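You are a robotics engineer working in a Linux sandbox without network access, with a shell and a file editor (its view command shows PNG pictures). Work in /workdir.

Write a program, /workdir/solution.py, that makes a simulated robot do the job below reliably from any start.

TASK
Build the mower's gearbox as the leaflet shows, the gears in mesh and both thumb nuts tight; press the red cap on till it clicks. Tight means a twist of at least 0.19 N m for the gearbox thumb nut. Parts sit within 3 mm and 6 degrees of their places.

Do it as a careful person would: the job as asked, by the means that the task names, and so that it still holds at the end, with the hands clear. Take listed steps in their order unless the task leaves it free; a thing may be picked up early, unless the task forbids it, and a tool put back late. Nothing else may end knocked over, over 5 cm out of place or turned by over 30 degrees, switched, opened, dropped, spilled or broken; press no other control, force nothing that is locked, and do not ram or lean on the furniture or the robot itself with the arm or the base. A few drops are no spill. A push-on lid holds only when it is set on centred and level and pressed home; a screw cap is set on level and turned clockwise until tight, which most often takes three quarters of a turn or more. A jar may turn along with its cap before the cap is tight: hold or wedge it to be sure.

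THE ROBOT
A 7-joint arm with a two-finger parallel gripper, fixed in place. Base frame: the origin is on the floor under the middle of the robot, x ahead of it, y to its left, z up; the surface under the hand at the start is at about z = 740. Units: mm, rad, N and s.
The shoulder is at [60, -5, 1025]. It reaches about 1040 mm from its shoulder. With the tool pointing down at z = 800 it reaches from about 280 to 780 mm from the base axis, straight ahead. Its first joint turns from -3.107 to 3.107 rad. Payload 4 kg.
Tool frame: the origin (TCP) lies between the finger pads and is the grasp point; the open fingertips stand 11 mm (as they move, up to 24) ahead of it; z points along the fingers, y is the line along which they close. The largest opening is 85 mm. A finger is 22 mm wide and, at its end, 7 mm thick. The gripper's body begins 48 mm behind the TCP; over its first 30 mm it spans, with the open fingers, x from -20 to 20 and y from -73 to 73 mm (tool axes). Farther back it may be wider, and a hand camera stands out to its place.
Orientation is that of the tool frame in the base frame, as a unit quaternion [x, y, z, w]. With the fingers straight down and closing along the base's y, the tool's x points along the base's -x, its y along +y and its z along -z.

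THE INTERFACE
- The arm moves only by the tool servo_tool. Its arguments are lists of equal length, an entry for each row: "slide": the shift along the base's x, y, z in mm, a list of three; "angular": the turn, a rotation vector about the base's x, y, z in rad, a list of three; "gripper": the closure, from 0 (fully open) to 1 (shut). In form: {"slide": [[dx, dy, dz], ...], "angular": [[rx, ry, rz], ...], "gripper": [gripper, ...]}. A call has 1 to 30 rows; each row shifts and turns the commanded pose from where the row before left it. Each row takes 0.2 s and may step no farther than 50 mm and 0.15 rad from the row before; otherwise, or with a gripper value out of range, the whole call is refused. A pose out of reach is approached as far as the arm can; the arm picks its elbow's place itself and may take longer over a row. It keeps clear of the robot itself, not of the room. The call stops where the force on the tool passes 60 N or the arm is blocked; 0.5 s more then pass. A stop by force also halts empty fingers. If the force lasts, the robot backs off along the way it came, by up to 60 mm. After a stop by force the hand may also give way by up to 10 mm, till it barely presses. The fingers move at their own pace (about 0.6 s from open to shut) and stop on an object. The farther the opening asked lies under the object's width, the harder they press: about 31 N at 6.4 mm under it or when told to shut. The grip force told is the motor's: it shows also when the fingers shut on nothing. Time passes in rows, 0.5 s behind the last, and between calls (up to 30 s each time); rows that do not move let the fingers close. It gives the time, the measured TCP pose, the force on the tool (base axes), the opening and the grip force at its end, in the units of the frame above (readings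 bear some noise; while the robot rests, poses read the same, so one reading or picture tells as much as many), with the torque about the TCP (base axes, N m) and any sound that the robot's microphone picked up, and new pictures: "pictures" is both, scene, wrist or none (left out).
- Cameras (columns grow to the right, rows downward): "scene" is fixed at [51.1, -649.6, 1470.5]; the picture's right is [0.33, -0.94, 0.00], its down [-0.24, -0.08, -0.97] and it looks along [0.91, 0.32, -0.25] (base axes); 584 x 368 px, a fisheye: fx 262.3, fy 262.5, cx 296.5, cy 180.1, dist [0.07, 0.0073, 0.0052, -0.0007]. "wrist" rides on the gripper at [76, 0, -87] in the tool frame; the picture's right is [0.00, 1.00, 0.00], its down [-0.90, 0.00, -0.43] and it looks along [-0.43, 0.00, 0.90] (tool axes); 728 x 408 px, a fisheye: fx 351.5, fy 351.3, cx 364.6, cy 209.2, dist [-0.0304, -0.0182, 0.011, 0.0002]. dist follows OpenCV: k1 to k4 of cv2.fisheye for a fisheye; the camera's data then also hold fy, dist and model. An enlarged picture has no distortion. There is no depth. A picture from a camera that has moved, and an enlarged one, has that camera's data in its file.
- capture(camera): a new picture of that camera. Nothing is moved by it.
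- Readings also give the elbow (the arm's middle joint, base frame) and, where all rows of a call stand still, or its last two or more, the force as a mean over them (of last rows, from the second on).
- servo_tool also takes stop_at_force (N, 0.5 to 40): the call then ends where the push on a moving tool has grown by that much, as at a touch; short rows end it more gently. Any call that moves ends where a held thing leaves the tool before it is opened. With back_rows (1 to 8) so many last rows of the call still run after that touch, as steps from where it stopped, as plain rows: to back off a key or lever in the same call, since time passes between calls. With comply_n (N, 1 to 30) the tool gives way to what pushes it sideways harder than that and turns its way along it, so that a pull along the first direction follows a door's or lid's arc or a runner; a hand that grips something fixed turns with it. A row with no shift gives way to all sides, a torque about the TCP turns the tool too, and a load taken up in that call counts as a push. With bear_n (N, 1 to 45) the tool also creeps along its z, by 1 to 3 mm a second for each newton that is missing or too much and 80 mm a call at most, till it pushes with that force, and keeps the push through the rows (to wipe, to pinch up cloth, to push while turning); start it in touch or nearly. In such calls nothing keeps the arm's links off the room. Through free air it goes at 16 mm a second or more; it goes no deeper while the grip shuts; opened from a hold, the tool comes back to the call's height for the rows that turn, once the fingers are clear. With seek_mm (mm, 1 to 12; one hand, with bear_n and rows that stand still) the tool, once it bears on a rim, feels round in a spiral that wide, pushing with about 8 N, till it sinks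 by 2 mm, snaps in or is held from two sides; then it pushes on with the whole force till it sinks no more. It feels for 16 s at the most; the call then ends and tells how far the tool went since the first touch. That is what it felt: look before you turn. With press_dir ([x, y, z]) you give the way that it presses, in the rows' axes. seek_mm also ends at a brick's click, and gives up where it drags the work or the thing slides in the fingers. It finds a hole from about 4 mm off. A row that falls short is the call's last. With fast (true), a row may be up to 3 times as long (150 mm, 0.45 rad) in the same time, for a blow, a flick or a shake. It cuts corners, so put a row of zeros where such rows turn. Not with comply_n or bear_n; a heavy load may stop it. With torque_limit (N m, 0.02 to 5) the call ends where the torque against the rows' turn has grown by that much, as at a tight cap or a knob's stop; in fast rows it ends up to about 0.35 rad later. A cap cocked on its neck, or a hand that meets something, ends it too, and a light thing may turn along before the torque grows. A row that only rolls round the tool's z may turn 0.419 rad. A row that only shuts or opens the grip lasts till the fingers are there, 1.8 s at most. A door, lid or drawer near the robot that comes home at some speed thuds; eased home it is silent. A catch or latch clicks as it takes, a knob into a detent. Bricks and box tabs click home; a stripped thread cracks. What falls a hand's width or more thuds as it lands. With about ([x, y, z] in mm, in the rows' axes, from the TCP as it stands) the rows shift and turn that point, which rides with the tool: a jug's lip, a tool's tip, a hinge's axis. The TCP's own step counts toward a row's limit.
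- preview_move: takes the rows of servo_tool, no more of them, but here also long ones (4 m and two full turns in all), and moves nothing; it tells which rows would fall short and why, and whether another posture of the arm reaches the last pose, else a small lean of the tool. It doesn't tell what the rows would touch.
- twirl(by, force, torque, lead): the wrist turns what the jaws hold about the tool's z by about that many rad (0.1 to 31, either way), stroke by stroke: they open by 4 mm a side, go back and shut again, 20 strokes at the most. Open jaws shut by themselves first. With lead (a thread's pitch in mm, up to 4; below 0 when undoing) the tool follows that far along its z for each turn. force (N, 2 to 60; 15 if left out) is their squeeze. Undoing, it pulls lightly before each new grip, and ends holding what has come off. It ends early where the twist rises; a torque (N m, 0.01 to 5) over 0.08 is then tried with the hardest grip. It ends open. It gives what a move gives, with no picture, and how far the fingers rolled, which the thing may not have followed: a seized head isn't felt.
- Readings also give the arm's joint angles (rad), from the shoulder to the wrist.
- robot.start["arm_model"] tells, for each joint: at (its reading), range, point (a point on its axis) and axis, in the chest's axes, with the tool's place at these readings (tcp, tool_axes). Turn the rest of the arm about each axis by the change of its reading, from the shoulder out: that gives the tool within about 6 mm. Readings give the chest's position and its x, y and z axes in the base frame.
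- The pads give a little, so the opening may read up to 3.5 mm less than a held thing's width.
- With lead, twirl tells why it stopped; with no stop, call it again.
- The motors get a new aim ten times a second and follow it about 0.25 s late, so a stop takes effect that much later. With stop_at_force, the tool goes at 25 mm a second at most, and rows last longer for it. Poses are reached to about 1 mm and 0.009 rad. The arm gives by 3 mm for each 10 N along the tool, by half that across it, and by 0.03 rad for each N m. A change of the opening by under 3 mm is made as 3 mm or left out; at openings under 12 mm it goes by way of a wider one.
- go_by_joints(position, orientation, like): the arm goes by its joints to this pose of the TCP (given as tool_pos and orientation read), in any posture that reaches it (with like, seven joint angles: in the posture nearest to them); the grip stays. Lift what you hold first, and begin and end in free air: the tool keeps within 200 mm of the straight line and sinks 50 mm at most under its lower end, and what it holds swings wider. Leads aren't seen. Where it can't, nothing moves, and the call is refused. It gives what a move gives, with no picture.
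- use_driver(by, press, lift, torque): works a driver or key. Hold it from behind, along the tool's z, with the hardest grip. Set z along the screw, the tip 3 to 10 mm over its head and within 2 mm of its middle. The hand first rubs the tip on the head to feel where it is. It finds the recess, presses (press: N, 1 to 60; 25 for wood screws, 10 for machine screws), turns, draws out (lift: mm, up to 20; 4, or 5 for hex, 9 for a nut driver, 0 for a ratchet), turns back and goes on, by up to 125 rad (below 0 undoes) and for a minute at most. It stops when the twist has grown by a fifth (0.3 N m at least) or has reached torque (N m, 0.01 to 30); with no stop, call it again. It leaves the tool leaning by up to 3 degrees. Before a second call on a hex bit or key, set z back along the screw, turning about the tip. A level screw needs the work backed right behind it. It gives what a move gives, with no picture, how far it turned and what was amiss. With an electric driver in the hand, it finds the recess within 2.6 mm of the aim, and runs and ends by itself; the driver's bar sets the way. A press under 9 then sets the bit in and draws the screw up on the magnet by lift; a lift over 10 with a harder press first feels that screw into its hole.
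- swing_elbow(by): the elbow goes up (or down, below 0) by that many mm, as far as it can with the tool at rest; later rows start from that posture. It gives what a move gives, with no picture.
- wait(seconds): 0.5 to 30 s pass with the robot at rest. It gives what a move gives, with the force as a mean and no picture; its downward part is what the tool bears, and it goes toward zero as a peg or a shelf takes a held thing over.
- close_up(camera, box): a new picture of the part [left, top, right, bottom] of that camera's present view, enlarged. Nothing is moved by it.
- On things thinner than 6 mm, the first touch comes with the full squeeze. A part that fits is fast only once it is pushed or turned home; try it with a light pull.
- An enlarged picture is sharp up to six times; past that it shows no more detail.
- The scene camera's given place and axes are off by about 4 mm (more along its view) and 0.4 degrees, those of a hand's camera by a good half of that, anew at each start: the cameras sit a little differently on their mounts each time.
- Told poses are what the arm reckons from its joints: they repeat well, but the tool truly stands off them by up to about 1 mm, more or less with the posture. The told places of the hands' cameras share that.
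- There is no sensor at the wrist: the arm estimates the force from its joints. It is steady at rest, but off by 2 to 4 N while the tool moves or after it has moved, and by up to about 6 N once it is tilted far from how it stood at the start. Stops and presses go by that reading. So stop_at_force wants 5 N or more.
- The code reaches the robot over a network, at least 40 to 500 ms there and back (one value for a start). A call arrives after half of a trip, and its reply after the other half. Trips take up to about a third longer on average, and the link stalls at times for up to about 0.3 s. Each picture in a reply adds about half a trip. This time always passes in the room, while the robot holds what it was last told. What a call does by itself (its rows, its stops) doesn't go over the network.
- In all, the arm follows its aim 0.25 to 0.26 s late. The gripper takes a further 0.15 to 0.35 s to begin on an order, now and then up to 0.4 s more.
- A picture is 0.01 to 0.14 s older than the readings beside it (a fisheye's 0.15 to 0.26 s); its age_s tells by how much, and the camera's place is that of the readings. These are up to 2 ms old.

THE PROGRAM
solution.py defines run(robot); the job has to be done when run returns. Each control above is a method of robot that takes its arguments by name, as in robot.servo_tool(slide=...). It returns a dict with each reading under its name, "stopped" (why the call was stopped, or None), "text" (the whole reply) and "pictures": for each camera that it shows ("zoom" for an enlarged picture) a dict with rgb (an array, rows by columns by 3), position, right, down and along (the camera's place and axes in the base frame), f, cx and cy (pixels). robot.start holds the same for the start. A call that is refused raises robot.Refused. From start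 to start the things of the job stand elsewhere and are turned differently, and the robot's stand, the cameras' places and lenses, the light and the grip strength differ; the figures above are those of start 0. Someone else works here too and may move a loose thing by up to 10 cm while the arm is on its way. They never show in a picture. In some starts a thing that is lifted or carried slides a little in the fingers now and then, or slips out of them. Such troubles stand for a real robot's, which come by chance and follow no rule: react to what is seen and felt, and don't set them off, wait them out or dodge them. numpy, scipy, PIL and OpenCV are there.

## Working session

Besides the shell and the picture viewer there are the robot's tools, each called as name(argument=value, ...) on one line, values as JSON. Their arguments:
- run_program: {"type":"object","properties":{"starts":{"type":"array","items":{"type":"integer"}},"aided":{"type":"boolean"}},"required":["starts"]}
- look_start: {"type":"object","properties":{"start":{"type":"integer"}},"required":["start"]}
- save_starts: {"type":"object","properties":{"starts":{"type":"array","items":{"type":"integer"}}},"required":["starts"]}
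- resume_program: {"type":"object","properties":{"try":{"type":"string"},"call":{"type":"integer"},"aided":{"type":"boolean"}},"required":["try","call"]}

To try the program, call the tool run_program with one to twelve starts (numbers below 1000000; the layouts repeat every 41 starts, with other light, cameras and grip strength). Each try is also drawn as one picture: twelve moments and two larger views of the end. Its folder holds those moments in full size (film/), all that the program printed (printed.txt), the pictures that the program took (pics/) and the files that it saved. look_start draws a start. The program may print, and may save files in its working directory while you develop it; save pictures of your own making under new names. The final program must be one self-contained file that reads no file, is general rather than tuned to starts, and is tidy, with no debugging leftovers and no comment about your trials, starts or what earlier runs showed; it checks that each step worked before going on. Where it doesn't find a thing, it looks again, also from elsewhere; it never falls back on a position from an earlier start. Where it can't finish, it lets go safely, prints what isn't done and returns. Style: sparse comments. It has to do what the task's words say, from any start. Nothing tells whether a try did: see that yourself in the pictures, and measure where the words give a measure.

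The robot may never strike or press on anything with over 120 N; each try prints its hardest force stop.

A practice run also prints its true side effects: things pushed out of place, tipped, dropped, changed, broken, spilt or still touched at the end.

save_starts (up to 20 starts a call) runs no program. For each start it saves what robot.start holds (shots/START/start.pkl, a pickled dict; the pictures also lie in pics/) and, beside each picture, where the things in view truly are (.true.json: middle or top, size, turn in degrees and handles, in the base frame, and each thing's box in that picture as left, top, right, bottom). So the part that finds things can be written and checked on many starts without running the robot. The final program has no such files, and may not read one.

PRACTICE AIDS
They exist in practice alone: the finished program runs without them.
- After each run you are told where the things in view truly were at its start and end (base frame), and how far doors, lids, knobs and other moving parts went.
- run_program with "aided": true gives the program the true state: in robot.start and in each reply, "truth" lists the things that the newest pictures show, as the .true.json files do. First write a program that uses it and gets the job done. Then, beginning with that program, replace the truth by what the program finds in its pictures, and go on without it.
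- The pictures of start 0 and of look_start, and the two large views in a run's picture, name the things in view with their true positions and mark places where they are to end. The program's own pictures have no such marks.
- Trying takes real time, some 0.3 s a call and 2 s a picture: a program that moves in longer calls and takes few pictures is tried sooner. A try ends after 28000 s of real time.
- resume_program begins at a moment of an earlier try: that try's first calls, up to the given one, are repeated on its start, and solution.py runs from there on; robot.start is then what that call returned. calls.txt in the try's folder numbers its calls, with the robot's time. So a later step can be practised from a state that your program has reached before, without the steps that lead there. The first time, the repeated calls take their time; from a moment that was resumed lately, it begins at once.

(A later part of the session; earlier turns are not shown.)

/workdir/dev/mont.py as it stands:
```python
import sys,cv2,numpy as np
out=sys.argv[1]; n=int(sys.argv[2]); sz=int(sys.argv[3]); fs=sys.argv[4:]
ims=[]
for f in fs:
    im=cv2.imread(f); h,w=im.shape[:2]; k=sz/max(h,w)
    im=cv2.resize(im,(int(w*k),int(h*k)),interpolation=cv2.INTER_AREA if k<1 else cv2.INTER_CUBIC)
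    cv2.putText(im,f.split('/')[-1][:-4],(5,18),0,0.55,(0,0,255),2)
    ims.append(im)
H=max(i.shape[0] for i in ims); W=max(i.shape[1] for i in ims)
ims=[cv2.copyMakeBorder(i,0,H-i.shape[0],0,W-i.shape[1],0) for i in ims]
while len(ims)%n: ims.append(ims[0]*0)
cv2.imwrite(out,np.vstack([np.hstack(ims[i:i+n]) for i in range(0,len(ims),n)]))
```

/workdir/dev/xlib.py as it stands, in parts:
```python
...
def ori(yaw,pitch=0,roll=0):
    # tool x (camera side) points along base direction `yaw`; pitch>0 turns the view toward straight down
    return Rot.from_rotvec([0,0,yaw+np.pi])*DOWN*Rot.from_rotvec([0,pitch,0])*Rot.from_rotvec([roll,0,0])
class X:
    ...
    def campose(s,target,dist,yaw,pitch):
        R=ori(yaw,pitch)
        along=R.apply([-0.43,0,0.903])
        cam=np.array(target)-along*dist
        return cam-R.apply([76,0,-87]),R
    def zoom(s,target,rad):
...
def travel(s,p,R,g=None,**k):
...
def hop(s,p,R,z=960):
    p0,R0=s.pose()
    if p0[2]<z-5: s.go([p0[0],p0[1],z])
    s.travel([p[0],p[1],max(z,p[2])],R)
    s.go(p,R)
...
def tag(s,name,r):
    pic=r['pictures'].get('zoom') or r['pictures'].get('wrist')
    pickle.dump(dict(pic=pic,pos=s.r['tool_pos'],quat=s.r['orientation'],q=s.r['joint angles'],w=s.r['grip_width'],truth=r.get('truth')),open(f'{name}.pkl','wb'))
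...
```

run_program(starts=[24])

```text
start 24: the program ran to its end; ended at 61 s after 64 calls; force stops 0; side effects: none; picture: runs/008_start24/film.png
truly, at the start (base frame, mm): bronze bushing middle [420.0, 303.0, 751.0], turned 139.0 degrees; plain shaft middle [413.0, -369.0, 788.0], turned -82.0 degrees; dowel pin middle [214.0, -501.0, 754.0], turned 158.0 degrees; bronze bushing middle [622.0, 45.0, 751.0], turned -2.0 degrees; plain shaft middle [419.0, -412.0, 788.0], turned -82.0 degrees; dowel pin middle [306.0, -525.0, 754.0], turned -80.0 degrees; short spacer middle [582.0, -112.0, 744.0], turned -121.0 degrees; double gear middle [598.0, 239.0, 752.0], turned 60.0 degrees; long spacer middle [558.0, -10.0, 751.0], turned -57.0 degrees; long spacer middle [303.0, 45.0, 751.0], turned -163.0 degrees; double gear middle [396.0, 168.0, 752.0], turned -22.0 degrees; short spacer middle [357.0, 280.0, 744.0], turned -130.0 degrees; input shaft middle [507.0, -486.0, 794.0], turned 85.0 degrees; output shaft middle [273.0, -488.0, 780.0], turned -48.0 degrees; bronze gear middle [256.0, -406.0, 749.0], turned -3.0 degrees; gearbox cover middle [300.0, -170.0, 752.0], turned -90.0 degrees
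truly, at the end (base frame, mm): bronze bushing middle [420.0, 303.0, 751.0], turned 139.0 degrees; plain shaft middle [413.0, -369.0, 788.0], turned -82.0 degrees; dowel pin middle [214.0, -501.0, 754.0], turned 158.0 degrees; bronze bushing middle [622.0, 45.0, 751.0], turned -2.0 degrees; plain shaft middle [419.0, -412.0, 788.0], turned -82.0 degrees; dowel pin middle [306.0, -525.0, 754.0], turned -80.0 degrees; short spacer middle [582.0, -112.0, 744.0], turned -121.0 degrees; double gear middle [598.0, 239.0, 752.0], turned 60.0 degrees; long spacer middle [558.0, -10.0, 751.0], turned -57.0 degrees; long spacer middle [303.0, 45.0, 751.0], turned -163.0 degrees; double gear middle [396.0, 168.0, 752.0], turned -22.0 degrees; short spacer middle [357.0, 280.0, 744.0], turned -130.0 degrees; input shaft middle [507.0, -486.0, 794.0], turned 85.0 degrees; output shaft middle [273.0, -488.0, 780.0], turned -48.0 degrees; bronze gear middle [256.0, -406.0, 749.0], turned -3.0 degrees; gearbox cover middle [300.0, -170.0, 752.0], turned -90.0 degrees
, -0.694, -0.001, 0.001] F [-0.2, 0.3, 2.4] T [-0.04, -0.07, -0.04] w 85.1 0.2 [0.26, 0.363, 0.178, 1.895, -0.08, 0.892, -1.576] None
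st (0, 0, 0) (0.003, 0, 0) 1 None t 46.2 [449.6, 49.6, 910.0] [0.72, -0.694, -0.004, -0.005] F [0.6, 1.0, 0.5] T [-0.17, 0.13, -0.07] w 85.1 0.0 [0.246, 0.36, 0.175, 1.901, -0.094, 0.887, -1.559] None
st (0, 0, 0) (0.003, 0, 0) 1 None t 47.0 [449.7, 49.5, 910.1] [0.72, -0.694, -0.003, -0.004] F [0.5, 1.1, 0.5] T [-0.17, 0.12, -0.05] w 85.1 0.0 [0.248, 0.36, 0.175, 1.901, -0.093, 0.887, -1.559] None
st (0, 0, 20) (0, 0, 0) 1 None t 47.8 [449.8, 49.5, 929.9] [0.72, -0.694, -0.003, -0.004] F [0.3, -0.2, 2.1] T [-0.03, -0.01, -0.09] w 85.1 0.0 [0.253, 0.33, 0.18, 1.868, -0.084, 0.948, -1.566] None
st (0, 0, 20) (0, 0, 0) 1 None t 48.8 [450.0, 49.3, 950.2] [0.72, -0.694, -0.003, -0.004] F [-0.1, -0.8, 1.1] T [-0.09, 0.05, -0.08] w 85.1 0.2 [0.257, 0.302, 0.183, 1.831, -0.077, 1.012, -1.574] None
st (0, 0, 20) (0, 0, 0) 1 None t 49.6 [449.7, 49.4, 970.1] [0.72, -0.694, -0.004, -0.005] F [1.0, 0.4, 0.4] T [-0.03, 0.16, -0.06] w 85.1 0.0 [0.26, 0.276, 0.187, 1.794, -0.07, 1.073, -1.581] None
st (0, 0, 20) (0, 0, 0) 1 None t 50.4 [449.5, 49.2, 990.6] [0.72, -0.694, -0.004, -0.005] F [1.1, 0.8, 1.6] T [-0.14, 0.06, -0.06] w 85.1 0.0 [0.262, 0.253, 0.188, 1.754, -0.065, 1.136, -1.587] None
tr [ 400.   50. 1000.] t 53.4 [400.8, 50.5, 999.9] [1.0, 0.002, 0.001, -0.001] F [0.5, -0.9, 1.9] T [0.02, 0.08, -0.09] w 85.1 0.0 [0.115, 0.141, -0.03, 1.864, 0.003, 1.134, -0.145] None
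[ 400.7  499.  1310.5]
st (0, 0, 0) (0, 0, 0) 1 None t 54.4 [400.9, 50.7, 999.7] [1.0, 0.0, 0.001, -0.001] F [0.6, -0.9, 1.9] T [0.02, 0.1, -0.11] w 85.1 0.1 [0.117, 0.141, -0.03, 1.862, 0.003, 1.136, -0.147] None
st (0, 0, 0) (0, 0, 0) 1 None t 56.0 [400.9, 50.6, 999.7] [1.0, 0.0, 0.001, -0.001] F [0.6, -0.9, 1.9] T [0.02, 0.09, -0.08] w 64.0 0.1 [0.117, 0.141, -0.03, 1.862, 0.003, 1.136, -0.147] None
st (0, 0, 0) (0, 0, 0) 1 None t 57.4 [400.9, 50.6, 999.7] [1.0, 0.0, 0.001, -0.001] F [0.5, -0.9, 1.9] T [0.03, 0.07, -0.1] w 41.9 0.0 [0.117, 0.141, -0.03, 1.862, 0.003, 1.136, -0.147] None
st (0, 0, 0) (0, 0, 0) 1 None t 58.8 [400.9, 50.6, 999.7] [1.0, 0.0, 0.001, -0.001] F [0.5, -0.9, 1.9] T [0.02, 0.08, -0.09] w 21.1 0.1 [0.117, 0.141, -0.03, 1.862, 0.003, 1.136, -0.147] None
st (0, 0, 0) (0, 0, 0) 1 None t 60.4 [400.9, 50.7, 999.7] [1.0, 0.0, 0.001, -0.001] F [0.5, -1.0, 1.9] T [0.04, 0.06, -0.09] w 0.0 31.9 [0.117, 0.141, -0.03, 1.862, 0.003, 1.136, -0.147] None
```

```bash
cd /workdir; sed -e 's/None//g' runs/008_start24/printed.txt | cut -c1-135 | head -50; python3 dev/mont.py dev/a.png 3 600 $(ls runs/008_start24/pics/*zoom.png) $(ls runs/008_start24/pics/*scene.png | tail -1)
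```

```text
tr [450.  50. 950.] t 3.0 [450.0, 49.6, 949.6] [0.709, -0.705, 0.0, 0.001] F [0.4, 0.2, 1.5] T [-0.12, 0.02, -0.03] w 85.1 0.1 [0.271, 
st (0, 0, 0) (0, 0, 0) 1  t 3.8 [450.1, 49.6, 950.0] [0.708, -0.706, -0.001, 0.0] F [0.5, 0.1, 1.5] T [-0.1, 0.04, -0.02] w 85.1 0.1 [0
st (0, 0, 0) (0, 0, 0) 5  t 5.4 [450.1, 49.6, 949.9] [0.708, -0.706, -0.001, 0.0] F [0.5, 0.1, 1.5] T [-0.08, 0.03, -0.02] w 85.1 0.0 [
wait  t 8.0 [450.1, 49.6, 949.9] [0.708, -0.706, -0.001, 0.0] F [0.5, 0.1, 1.5] T [-0.09, 0.03, -0.02] w 85.1 0.1 [0.271, 0.305, 0.192,
st (0.3, 0, 0) (0, 0, 0) 1  t 8.8 [450.1, 49.6, 949.9] [0.708, -0.706, -0.001, 0.0] F [0.5, 0.1, 1.5] T [-0.09, 0.02, -0.02] w 85.1 0.0
st (0.3, 0, 0) (0, 0, 0) 1  t 9.6 [450.1, 49.6, 949.9] [0.708, -0.706, -0.001, 0.0] F [0.5, 0.1, 1.5] T [-0.09, 0.05, -0.04] w 85.1 0.0
st (0.3, 0, 0) (0, 0, 0) 1  t 10.4 [450.8, 50.1, 949.9] [0.708, -0.706, -0.001, 0.0] F [0.1, 0.3, 1.1] T [-0.23, -0.03, 0.08] w 85.1 0.
st (0.3, 0, 0) (0, 0, 0) 1  t 11.3 [451.3, 49.4, 950.2] [0.708, -0.706, -0.001, 0.0] F [1.1, 0.6, 0.8] T [-0.25, 0.19, 0.09] w 85.1 0.1
st (0.3, 0, 0) (0, 0, 0) 1  t 12.1 [451.3, 49.4, 950.1] [0.708, -0.706, -0.001, 0.0] F [1.1, 0.7, 0.8] T [-0.27, 0.17, 0.1] w 85.1 0.1 
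st (0.3, 0, 0) (0, 0, 0) 1  t 12.9 [451.3, 49.4, 950.2] [0.708, -0.706, -0.001, 0.0] F [1.2, 0.6, 0.9] T [-0.26, 0.2, 0.09] w 85.1 0.0 
st (0.3, 0, 0) (0, 0, 0) 1  t 13.7 [451.8, 49.8, 949.9] [0.708, -0.706, -0.001, 0.0] F [0.1, -0.6, 0.0] T [-0.11, 0.03, 0.02] w 85.1 0.
st (0.3, 0, 0) (0, 0, 0) 1  t 14.5 [451.8, 49.8, 950.0] [0.708, -0.706, -0.001, 0.0] F [0.0, -0.5, 0.0] T [-0.12, 0.01, 0.0] w 85.1 0.1
st (-0.3, 0, 0) (0, 0, 0) 1  t 15.3 [451.8, 49.8, 950.0] [0.708, -0.706, -0.001, 0.0] F [0.0, -0.5, -0.1] T [-0.1, 0.02, 0.01] w 85.1 0
st (-0.3, 0, 0) (0, 0, 0) 1  t 16.1 [451.8, 49.8, 950.0] [0.708, -0.706, -0.001, 0.0] F [0.0, -0.6, 0.0] T [-0.1, 0.01, 0.02] w 85.1 0.
st (-0.3, 0, 0) (0, 0, 0) 1  t 17.0 [451.2, 49.3, 950.1] [0.708, -0.706, -0.001, 0.0] F [0.4, -1.2, 1.3] T [0.02, 0.08, -0.09] w 85.1 0
st (-0.3, 0, 0) (0, 0, 0) 1  t 17.8 [451.2, 49.3, 950.0] [0.708, -0.706, -0.001, 0.0] F [0.3, -1.2, 1.3] T [0.01, 0.09, -0.11] w 85.1 0
st (-0.3, 0, 0) (0, 0, 0) 1  t 18.6 [451.2, 49.3, 950.0] [0.708, -0.706, -0.001, 0.0] F [0.4, -1.1, 1.4] T [-0.01, 0.09, -0.12] w 85.1 
st (-0.3, 0, 0) (0, 0, 0) 1  t 19.4 [450.8, 50.1, 950.1] [0.708, -0.706, -0.001, 0.0] F [0.5, -1.5, 1.6] T [0.06, 0.09, -0.21] w 85.1 0
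st (-0.3, 0, 0) (0, 0, 0) 1  t 20.2 [449.7, 49.5, 950.0] [0.708, -0.706, -0.001, 0.0] F [0.7, -1.3, 1.4] T [0.12, 0.11, -0.16] w 85.1 0
st (-0.3, 0, 0) (0, 0, 0) 1  t 21.0 [449.8, 49.5, 950.0] [0.708, -0.706, -0.001, 0.0] F [0.8, -1.2, 1.4] T [0.09, 0.12, -0.17] w 85.1 0
st (0, 0.5, 0) (0, 0, 0) 1  t 21.9 [449.8, 49.5, 949.9] [0.708, -0.706, -0.001, 0.0] F [0.8, -1.2, 1.3] T [0.1, 0.1, -0.16] w 85.1 0.1 
st (0, 0.5, 0) (0, 0, 0) 1  t 22.7 [450.2, 51.0, 950.2] [0.708, -0.706, -0.001, 0.0] F [0.7, -0.5, 0.2] T [-0.02, 0.02, -0.12] w 85.1 0
st (0, 0.5, 0) (0, 0, 0) 1  t 23.5 [450.2, 50.9, 950.1] [0.708, -0.706, -0.001, 0.0] F [0.7, -0.7, 0.3] T [0.0, 0.02, -0.11] w 85.1 0.1
st (0, 0.5, 0) (0, 0, 0) 1  t 24.3 [449.7, 51.9, 949.9] [0.708, -0.706, -0.001, 0.0] F [1.5, -0.1, 0.7] T [-0.02, 0.18, -0.07] w 85.1 0
st (0, 0.5, 0) (0, 0, 0) 1  t 25.1 [449.8, 51.8, 950.0] [0.708, -0.706, -0.001, 0.0] F [1.5, -0.1, 0.8] T [-0.02, 0.17, -0.06] w 85.1 0
st (0, 0.5, 0) (0, 0, 0) 1  t 25.9 [449.8, 51.8, 950.0] [0.708, -0.706, -0.001, 0.0] F [1.4, -0.1, 0.8] T [-0.02, 0.17, -0.05] w 85.1 0
st (0, -0.5, 0) (0, 0, 0) 1  t 26.7 [449.8, 51.8, 950.0] [0.708, -0.706, -0.001, 0.0] F [1.5, -0.1, 0.8] T [-0.01, 0.17, -0.08] w 85.1 
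st (0, -0.5, 0) (0, 0, 0) 1  t 27.5 [449.8, 51.8, 950.0] [0.708, -0.706, -0.001, 0.0] F [1.5, -0.1, 0.7] T [-0.04, 0.18, -0.06] w 85.1 
st (0, -0.5, 0) (0, 0, 0) 1  t 28.4 [450.2, 50.8, 950.2] [0.708, -0.706, -0.001, 0.0] F [0.2, -0.2, 0.3] T [0.06, -0.02, -0.11] w 85.1 
st (0, -0.5, 0) (0, 0, 0) 1  t 29.2 [450.2, 50.9, 950.0] [0.708, -0.706, -0.001, 0.0] F [0.1, -0.2, 0.3] T [0.05, -0.02, -0.09] w 85.1 
st (0, -0.5, 0) (0, 0, 0) 1  t 30.0 [450.0, 49.6, 949.9] [0.708, -0.706, -0.001, 0.0] F [0.5, -0.7, 1.4] T [0.14, 0.09, -0.08] w 85.1 0
st (0, -0.5, 0) (0, 0, 0) 1  t 30.8 [450.1, 49.7, 949.9] [0.708, -0.706, -0.001, 0.0] F [0.6, -0.7, 1.4] T [0.15, 0.08, -0.06] w 85.1 0
st (0, 0, -5) (0, 0, 0) 1  t 31.6 [450.2, 49.7, 944.9] [0.708, -0.706, -0.001, 0.0] F [-0.8, 0.8, 2.1] T [-0.15, -0.1, -0.05] w 85.1 0.
st (0, 0, -5) (0, 0, 0) 1  t 32.4 [449.9, 49.7, 939.9] [0.708, -0.706, -0.001, 0.0] F [0.3, 1.2, 1.4] T [-0.24, 0.04, -0.11] w 85.1 0.1
st (0, 0, -5) (0, 0, 0) 1  t 33.2 [450.3, 49.2, 935.0] [0.708, -0.706, -0.001, 0.0] F [0.7, 0.1, 2.1] T [-0.07, 0.14, -0.1] w 85.1 0.0 
st (0, 0, -5) (0, 0, 0) 1  t 34.0 [449.9, 49.3, 929.7] [0.708, -0.706, -0.001, 0.0] F [0.3, -0.3, 1.7] T [-0.14, 0.05, -0.08] w 85.1 0.
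st (0, 0, -1) (0, 0, 0) 5  t 35.7 [450.0, 49.4, 925.1] [0.708, -0.706, -0.001, 0.0] F [1.7, 0.3, 0.9] T [-0.05, 0.31, 0.08] w 85.1 0.1 
st (0, 0, -1) (0, 0, 0) 5  t 37.3 [450.0, 49.1, 919.6] [0.708, -0.706, -0.001, 0.0] F [1.1, 0.3, 1.6] T [-0.08, 0.13, 0.02] w 85.1 0.0 
st (0, 0, -1) (0, 0, 0) 5  t 38.9 [450.1, 50.2, 914.7] [0.708, -0.706, -0.001, 0.0] F [2.3, 0.6, 1.8] T [-0.21, 0.34, -0.03] w 85.1 0.0
st (0, 0, -1) (0, 0, 0) 5  t 40.5 [449.6, 49.7, 909.8] [0.708, -0.706, -0.001, 0.0] F [0.6, 0.2, 1.6] T [-0.17, 0.11, -0.14] w 85.1 0.1
st (0, 0, 0) (0, 0, 0.01) 1  t 41.3 [449.7, 49.7, 910.0] [0.711, -0.703, -0.001, 0.001] F [0.6, 0.1, 1.0] T [-0.09, 0.08, -0.06] w 85.1
st (0, 0, 0) (0, 0, 0.01) 1  t 42.1 [449.7, 49.7, 910.0] [0.714, -0.7, -0.001, 0.001] F [0.4, 0.6, 1.3] T [-0.11, 0.1, -0.04] w 85.1 0.
st (0, 0, 0) (0, 0, 0.01) 1  t 42.9 [449.7, 49.7, 910.0] [0.717, -0.697, -0.001, 0.001] F [0.9, 0.4, 1.7] T [-0.09, 0.15, -0.04] w 85.1
st (0, 0, 0) (0, 0, 0.01) 1  t 43.8 [449.7, 49.7, 910.0] [0.72, -0.694, -0.001, 0.001] F [-0.2, 0.3, 2.3] T [-0.04, -0.06, -0.03] w 85.
st (0, 0, 0) (0.003, 0, 0) 1  t 44.6 [449.7, 49.7, 910.0] [0.72, -0.694, -0.001, 0.001] F [-0.2, 0.4, 2.4] T [-0.04, -0.04, -0.01] w 85
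st (0, 0, 0) (0.003, 0, 0) 1  t 45.4 [449.7, 49.7, 910.0] [0.72, -0.694, -0.001, 0.001] F [-0.2, 0.3, 2.4] T [-0.04, -0.07, -0.04] w 85
st (0, 0, 0) (0.003, 0, 0) 1  t 46.2 [449.6, 49.6, 910.0] [0.72, -0.694, -0.004, -0.005] F [0.6, 1.0, 0.5] T [-0.17, 0.13, -0.07] w 85.
st (0, 0, 0) (0.003, 0, 0) 1  t 47.0 [449.7, 49.5, 910.1] [0.72, -0.694, -0.003, -0.004] F [0.5, 1.1, 0.5] T [-0.17, 0.12, -0.05] w 85.
st (0, 0, 20) (0, 0, 0) 1  t 47.8 [449.8, 49.5, 929.9] [0.72, -0.694, -0.003, -0.004] F [0.3, -0.2, 2.1] T [-0.03, -0.01, -0.09] w 85.1
st (0, 0, 20) (0, 0, 0) 1  t 48.8 [450.0, 49.3, 950.2] [0.72, -0.694, -0.003, -0.004] F [-0.1, -0.8, 1.1] T [-0.09, 0.05, -0.08] w 85.1
```

View /workdir/dev/a.png

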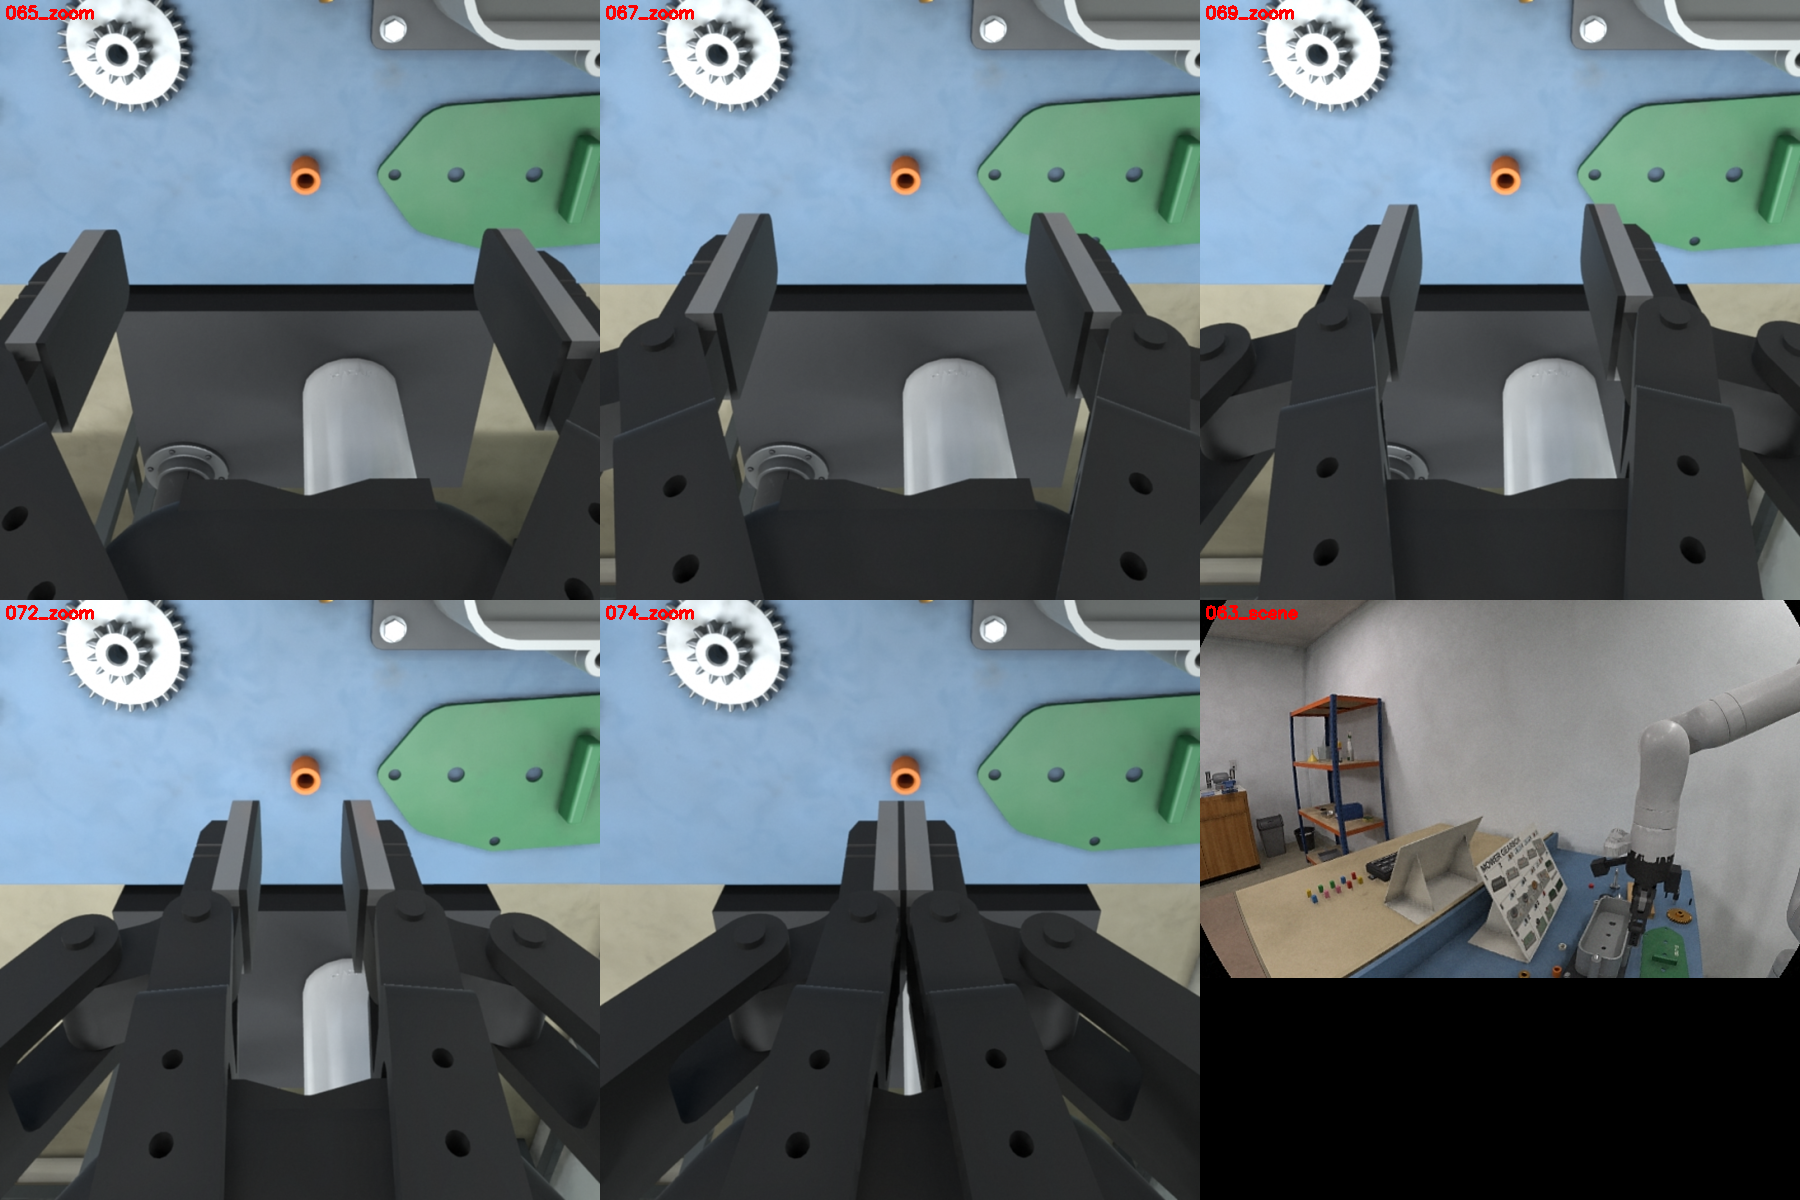

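```bash
cd /workdir; cat > dev/e4.py <<'E'
def scene_zoom(x,robot,name,P,rad):
    c=robot.start['pictures']['scene']
    d=np.array(P)-c['position']; v=np.array([d@c['right'],d@c['down'],d@c['along']])
    th=np.arctan2(np.hypot(v[0],v[1]),v[2]); k=c['dist']; td=th*(1+k[0]*th**2+k[1]*th**4+k[2]*th**6)
    u=v[:2]/np.hypot(v[0],v[1])*td*c['f']+[c['cx'],c['cy']]; h=rad/np.linalg.norm(v)*c['f']
    x.tag(name,robot.close_up(camera='scene',box=[int(u[0]-h),int(u[1]-h),int(u[0]+h),int(u[1]+h)]))
def run(robot):
    x=X(robot)
    x.travel([480,-170,1080],ori(-np.pi/2))
    H=np.array([470,-170,800.])
    n=0
    for yaw,pitch,dist,T,rad in [(-np.pi/2,0.3,340,H,175),(-2.7,0.0,340,H,175),(0,0.44,380,H,175),(np.pi/2,0.3,340,H,175),(2.4,-0.3,330,H,175),
            (np.pi/2,0.3,210,H+[0,100,0],85),(np.pi/2,0.3,210,H+[0,-100,0],85),(np.pi/2,-0.6,260,H+[0,140,0],85),(-np.pi/2,0.3,210,H+[0,100,0],85),(-np.pi/2,0.3,210,H+[0,-100,0],85),
            (-np.pi/2,0.44,380,[300,-170,745],175),(np.pi/2,0.1,380,[300,-170,745],175),(-np.pi/2,-0.5,260,[300,-150,750],70),
            (-np.pi/2,0.2,330,[420,-440,770],130),(-0.3,0.2,330,[420,-440,770],130),
            (np.pi/2,0.0,520,[720,-130,850],300),(-np.pi/2,0.0,520,[720,-130,850],300)]:
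        p,R=x.campose(T,dist,yaw,pitch)
        x.hop(p,R,z=1080 if T[0]>600 else 950)
        x.r=robot.wait(seconds=0.5)
        x.tag(f'h{n}',x.zoom(T,rad)); n+=1
    for k,(yaw,g) in enumerate([(0,0),(np.pi/2,0),(np.pi/2,0.6),(np.pi/2,1),(0,1)]):
        x.travel([480,130,1100],ori(yaw),g=g)
        x.r=robot.wait(seconds=1.5)
        scene_zoom(x,robot,f's{k}',[480,130,1190],130)
E
cat dev/xlib.py dev/e4.py > solution.py
```

```text
(no output)
```

run_program(starts=[24], aided=true)

```text
start 24: the program ran to its end; ended at 128 s after 91 calls; force stops 0; side effects: none; picture: runs/009_start24/film.png
truly, at the start (base frame, mm): bronze bushing middle [420.0, 303.0, 751.0], turned 139.0 degrees; plain shaft middle [413.0, -369.0, 788.0], turned -82.0 degrees; dowel pin middle [214.0, -501.0, 754.0], turned 158.0 degrees; bronze bushing middle [622.0, 45.0, 751.0], turned -2.0 degrees; plain shaft middle [419.0, -412.0, 788.0], turned -82.0 degrees; dowel pin middle [306.0, -525.0, 754.0], turned -80.0 degrees; short spacer middle [582.0, -112.0, 744.0], turned -121.0 degrees; double gear middle [598.0, 239.0, 752.0], turned 60.0 degrees; long spacer middle [558.0, -10.0, 751.0], turned -57.0 degrees; long spacer middle [303.0, 45.0, 751.0], turned -163.0 degrees; double gear middle [396.0, 168.0, 752.0], turned -22.0 degrees; short spacer middle [357.0, 280.0, 744.0], turned -130.0 degrees; input shaft middle [507.0, -486.0, 794.0], turned 85.0 degrees; output shaft middle [273.0, -488.0, 780.0], turned -48.0 degrees; bronze gear middle [256.0, -406.0, 749.0], turned -3.0 degrees; gearbox cover middle [300.0, -170.0, 752.0], turned -90.0 degrees
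truly, at the end (base frame, mm): bronze bushing middle [420.0, 303.0, 751.0], turned 139.0 degrees; plain shaft middle [413.0, -369.0, 788.0], turned -82.0 degrees; dowel pin middle [214.0, -501.0, 754.0], turned 158.0 degrees; bronze bushing middle [622.0, 45.0, 751.0], turned -2.0 degrees; plain shaft middle [419.0, -412.0, 788.0], turned -82.0 degrees; dowel pin middle [306.0, -525.0, 754.0], turned -80.0 degrees; short spacer middle [582.0, -112.0, 744.0], turned -121.0 degrees; double gear middle [598.0, 239.0, 752.0], turned 60.0 degrees; long spacer middle [558.0, -10.0, 751.0], turned -57.0 degrees; long spacer middle [303.0, 45.0, 751.0], turned -163.0 degrees; double gear middle [396.0, 168.0, 752.0], turned -22.0 degrees; short spacer middle [357.0, 280.0, 744.0], turned -130.0 degrees; input shaft middle [507.0, -486.0, 794.0], turned 85.0 degrees; output shaft middle [273.0, -488.0, 780.0], turned -48.0 degrees; bronze gear middle [256.0, -406.0, 749.0], turned -3.0 degrees; gearbox cover middle [300.0, -170.0, 752.0], turned -90.0 degrees
  989.9] t 90.0 [441.5, -447.7, 990.4] [0.984, -0.148, 0.1, 0.014] F [0.1, -0.8, 1.3] T [0.0, 0.15, -0.05] w 85.1 0.1 [1.602, -0.932, 1.768, 1.272, 0.901, 1.395, 0.026] None
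go [ 441.7 -446.7  989.9] t 90.8 [442.1, -446.1, 990.1] [0.984, -0.149, 0.099, 0.014] F [1.0, -1.3, 1.4] T [0.14, 0.25, -0.06] w 85.1 0.0 [1.602, -0.93, 1.768, 1.276, 0.901, 1.393, 0.021] None
zoom [227, 71, 503, 347] 2.33 times; it has an f, cx and cy of its own
go [ 442.1 -446.2 1080. ] t 93.9 [441.1, -446.8, 1078.6] [0.984, -0.149, 0.099, 0.014] F [-0.1, 0.6, -0.1] T [-0.22, 0.07, -0.17] w 85.1 0.0 [1.66, -0.853, 1.731, 1.044, 0.845, 1.599, 0.11] None
tr [ 720.    17.6 1232.6] t 99.2 [631.2, -128.6, 1182.4] [0.882, 0.47, 0.025, 0.028] F [-0.4, 0.0, 1.4] T [-0.01, 0.05, -0.09] w 85.1 0.1 [2.843, -0.784, 2.85, 0.243, 0.253, 2.051, 1.201] None
go [ 720.    17.6 1232.6] t 100.0 [632.4, -124.7, 1182.2] [0.878, 0.477, 0.025, 0.028] F [-1.2, 0.1, 1.0] T [-0.11, -0.21, -0.03] w 85.1 0.1 [2.85, -0.784, 2.847, 0.243, 0.255, 2.051, 1.21] None
zoom [162, 0, 653, 331] 0.93 times; it has an f, cx and cy of its own
tr [ 720.  -277.6 1232.6] t 102.9 [633.5, -128.7, 1182.9] [0.894, 0.447, 0.029, 0.029] F [-0.4, 0.2, 0.8] T [-0.15, -0.07, -0.13] w 85.1 0.0 [2.843, -0.784, 2.845, 0.239, 0.255, 2.046, 1.15] None
go [ 720.  -277.6 1232.6] t 103.7 [634.8, -132.5, 1183.1] [0.909, 0.415, 0.033, 0.029] F [0.2, 0.2, 1.1] T [-0.18, 0.06, -0.02] w 85.1 0.1 [2.84, -0.789, 2.845, 0.229, 0.255, 2.046, 1.086] None
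zoom [148, 0, 640, 324] 0.95 times; it has an f, cx and cy of its own
tr [ 480.  130. 1100.] t 107.5 [480.0, 130.2, 1100.8] [1.0, 0.001, 0.002, 0.001] F [0.8, -0.1, 1.7] T [-0.05, 0.06, -0.01] w 85.1 0.0 [3.084, -0.316, 2.698, 1.335, 0.136, 1.517, -0.37] None
tr [ 480.  130. 1100.] t 112.8 [480.2, 130.4, 1098.8] [0.706, 0.708, 0.002, 0.002] F [0.4, 0.0, 2.2] T [-0.01, 0.08, -0.07] w 85.1 0.1 [2.684, -0.485, 1.955, 1.356, 0.45, 1.585, 0.899] None
tr [ 480.  130. 1100.] t 116.6 [479.4, 129.8, 1099.9] [0.707, 0.708, -0.002, 0.001] F [0.0, 0.9, 0.7] T [-0.1, 0.02, -0.17] w 34.4 0.0 [2.693, -0.487, 1.958, 1.347, 0.45, 1.599, 0.895] None
tr [ 480.  130. 1100.] t 120.2 [480.2, 129.9, 1100.1] [0.71, 0.705, -0.001, -0.004] F [0.3, -0.6, 1.1] T [0.09, 0.1, -0.07] w 0.0 30.5 [2.69, -0.49, 1.958, 1.342, 0.445, 1.6, 0.89] None
tr [ 480.  130. 1100.] t 125.5 [480.7, 130.1, 1100.2] [1.0, -0.001, -0.002, 0.003] F [0.7, -0.2, 1.7] T [-0.04, 0.08, -0.14] w 0.0 31.0 [2.812, -0.401, 2.231, 1.337, 0.318, 1.557, -0.548] None
```

```bash
cd /workdir; d=$(ls -d runs/* | tail -1); echo $d; python3 dev/mont.py dev/a.png 3 640 $(ls $d/pics/*zoom.png | head -9);python3 dev/mont.py dev/b.png 3 640 $(ls $d/pics/*zoom.png | tail -n +10 | head -8); python3 dev/mont.py dev/c.png 3 640 $(ls $d/pics/*zoom.png | tail -5)
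```

```text
runs/009_start24
```

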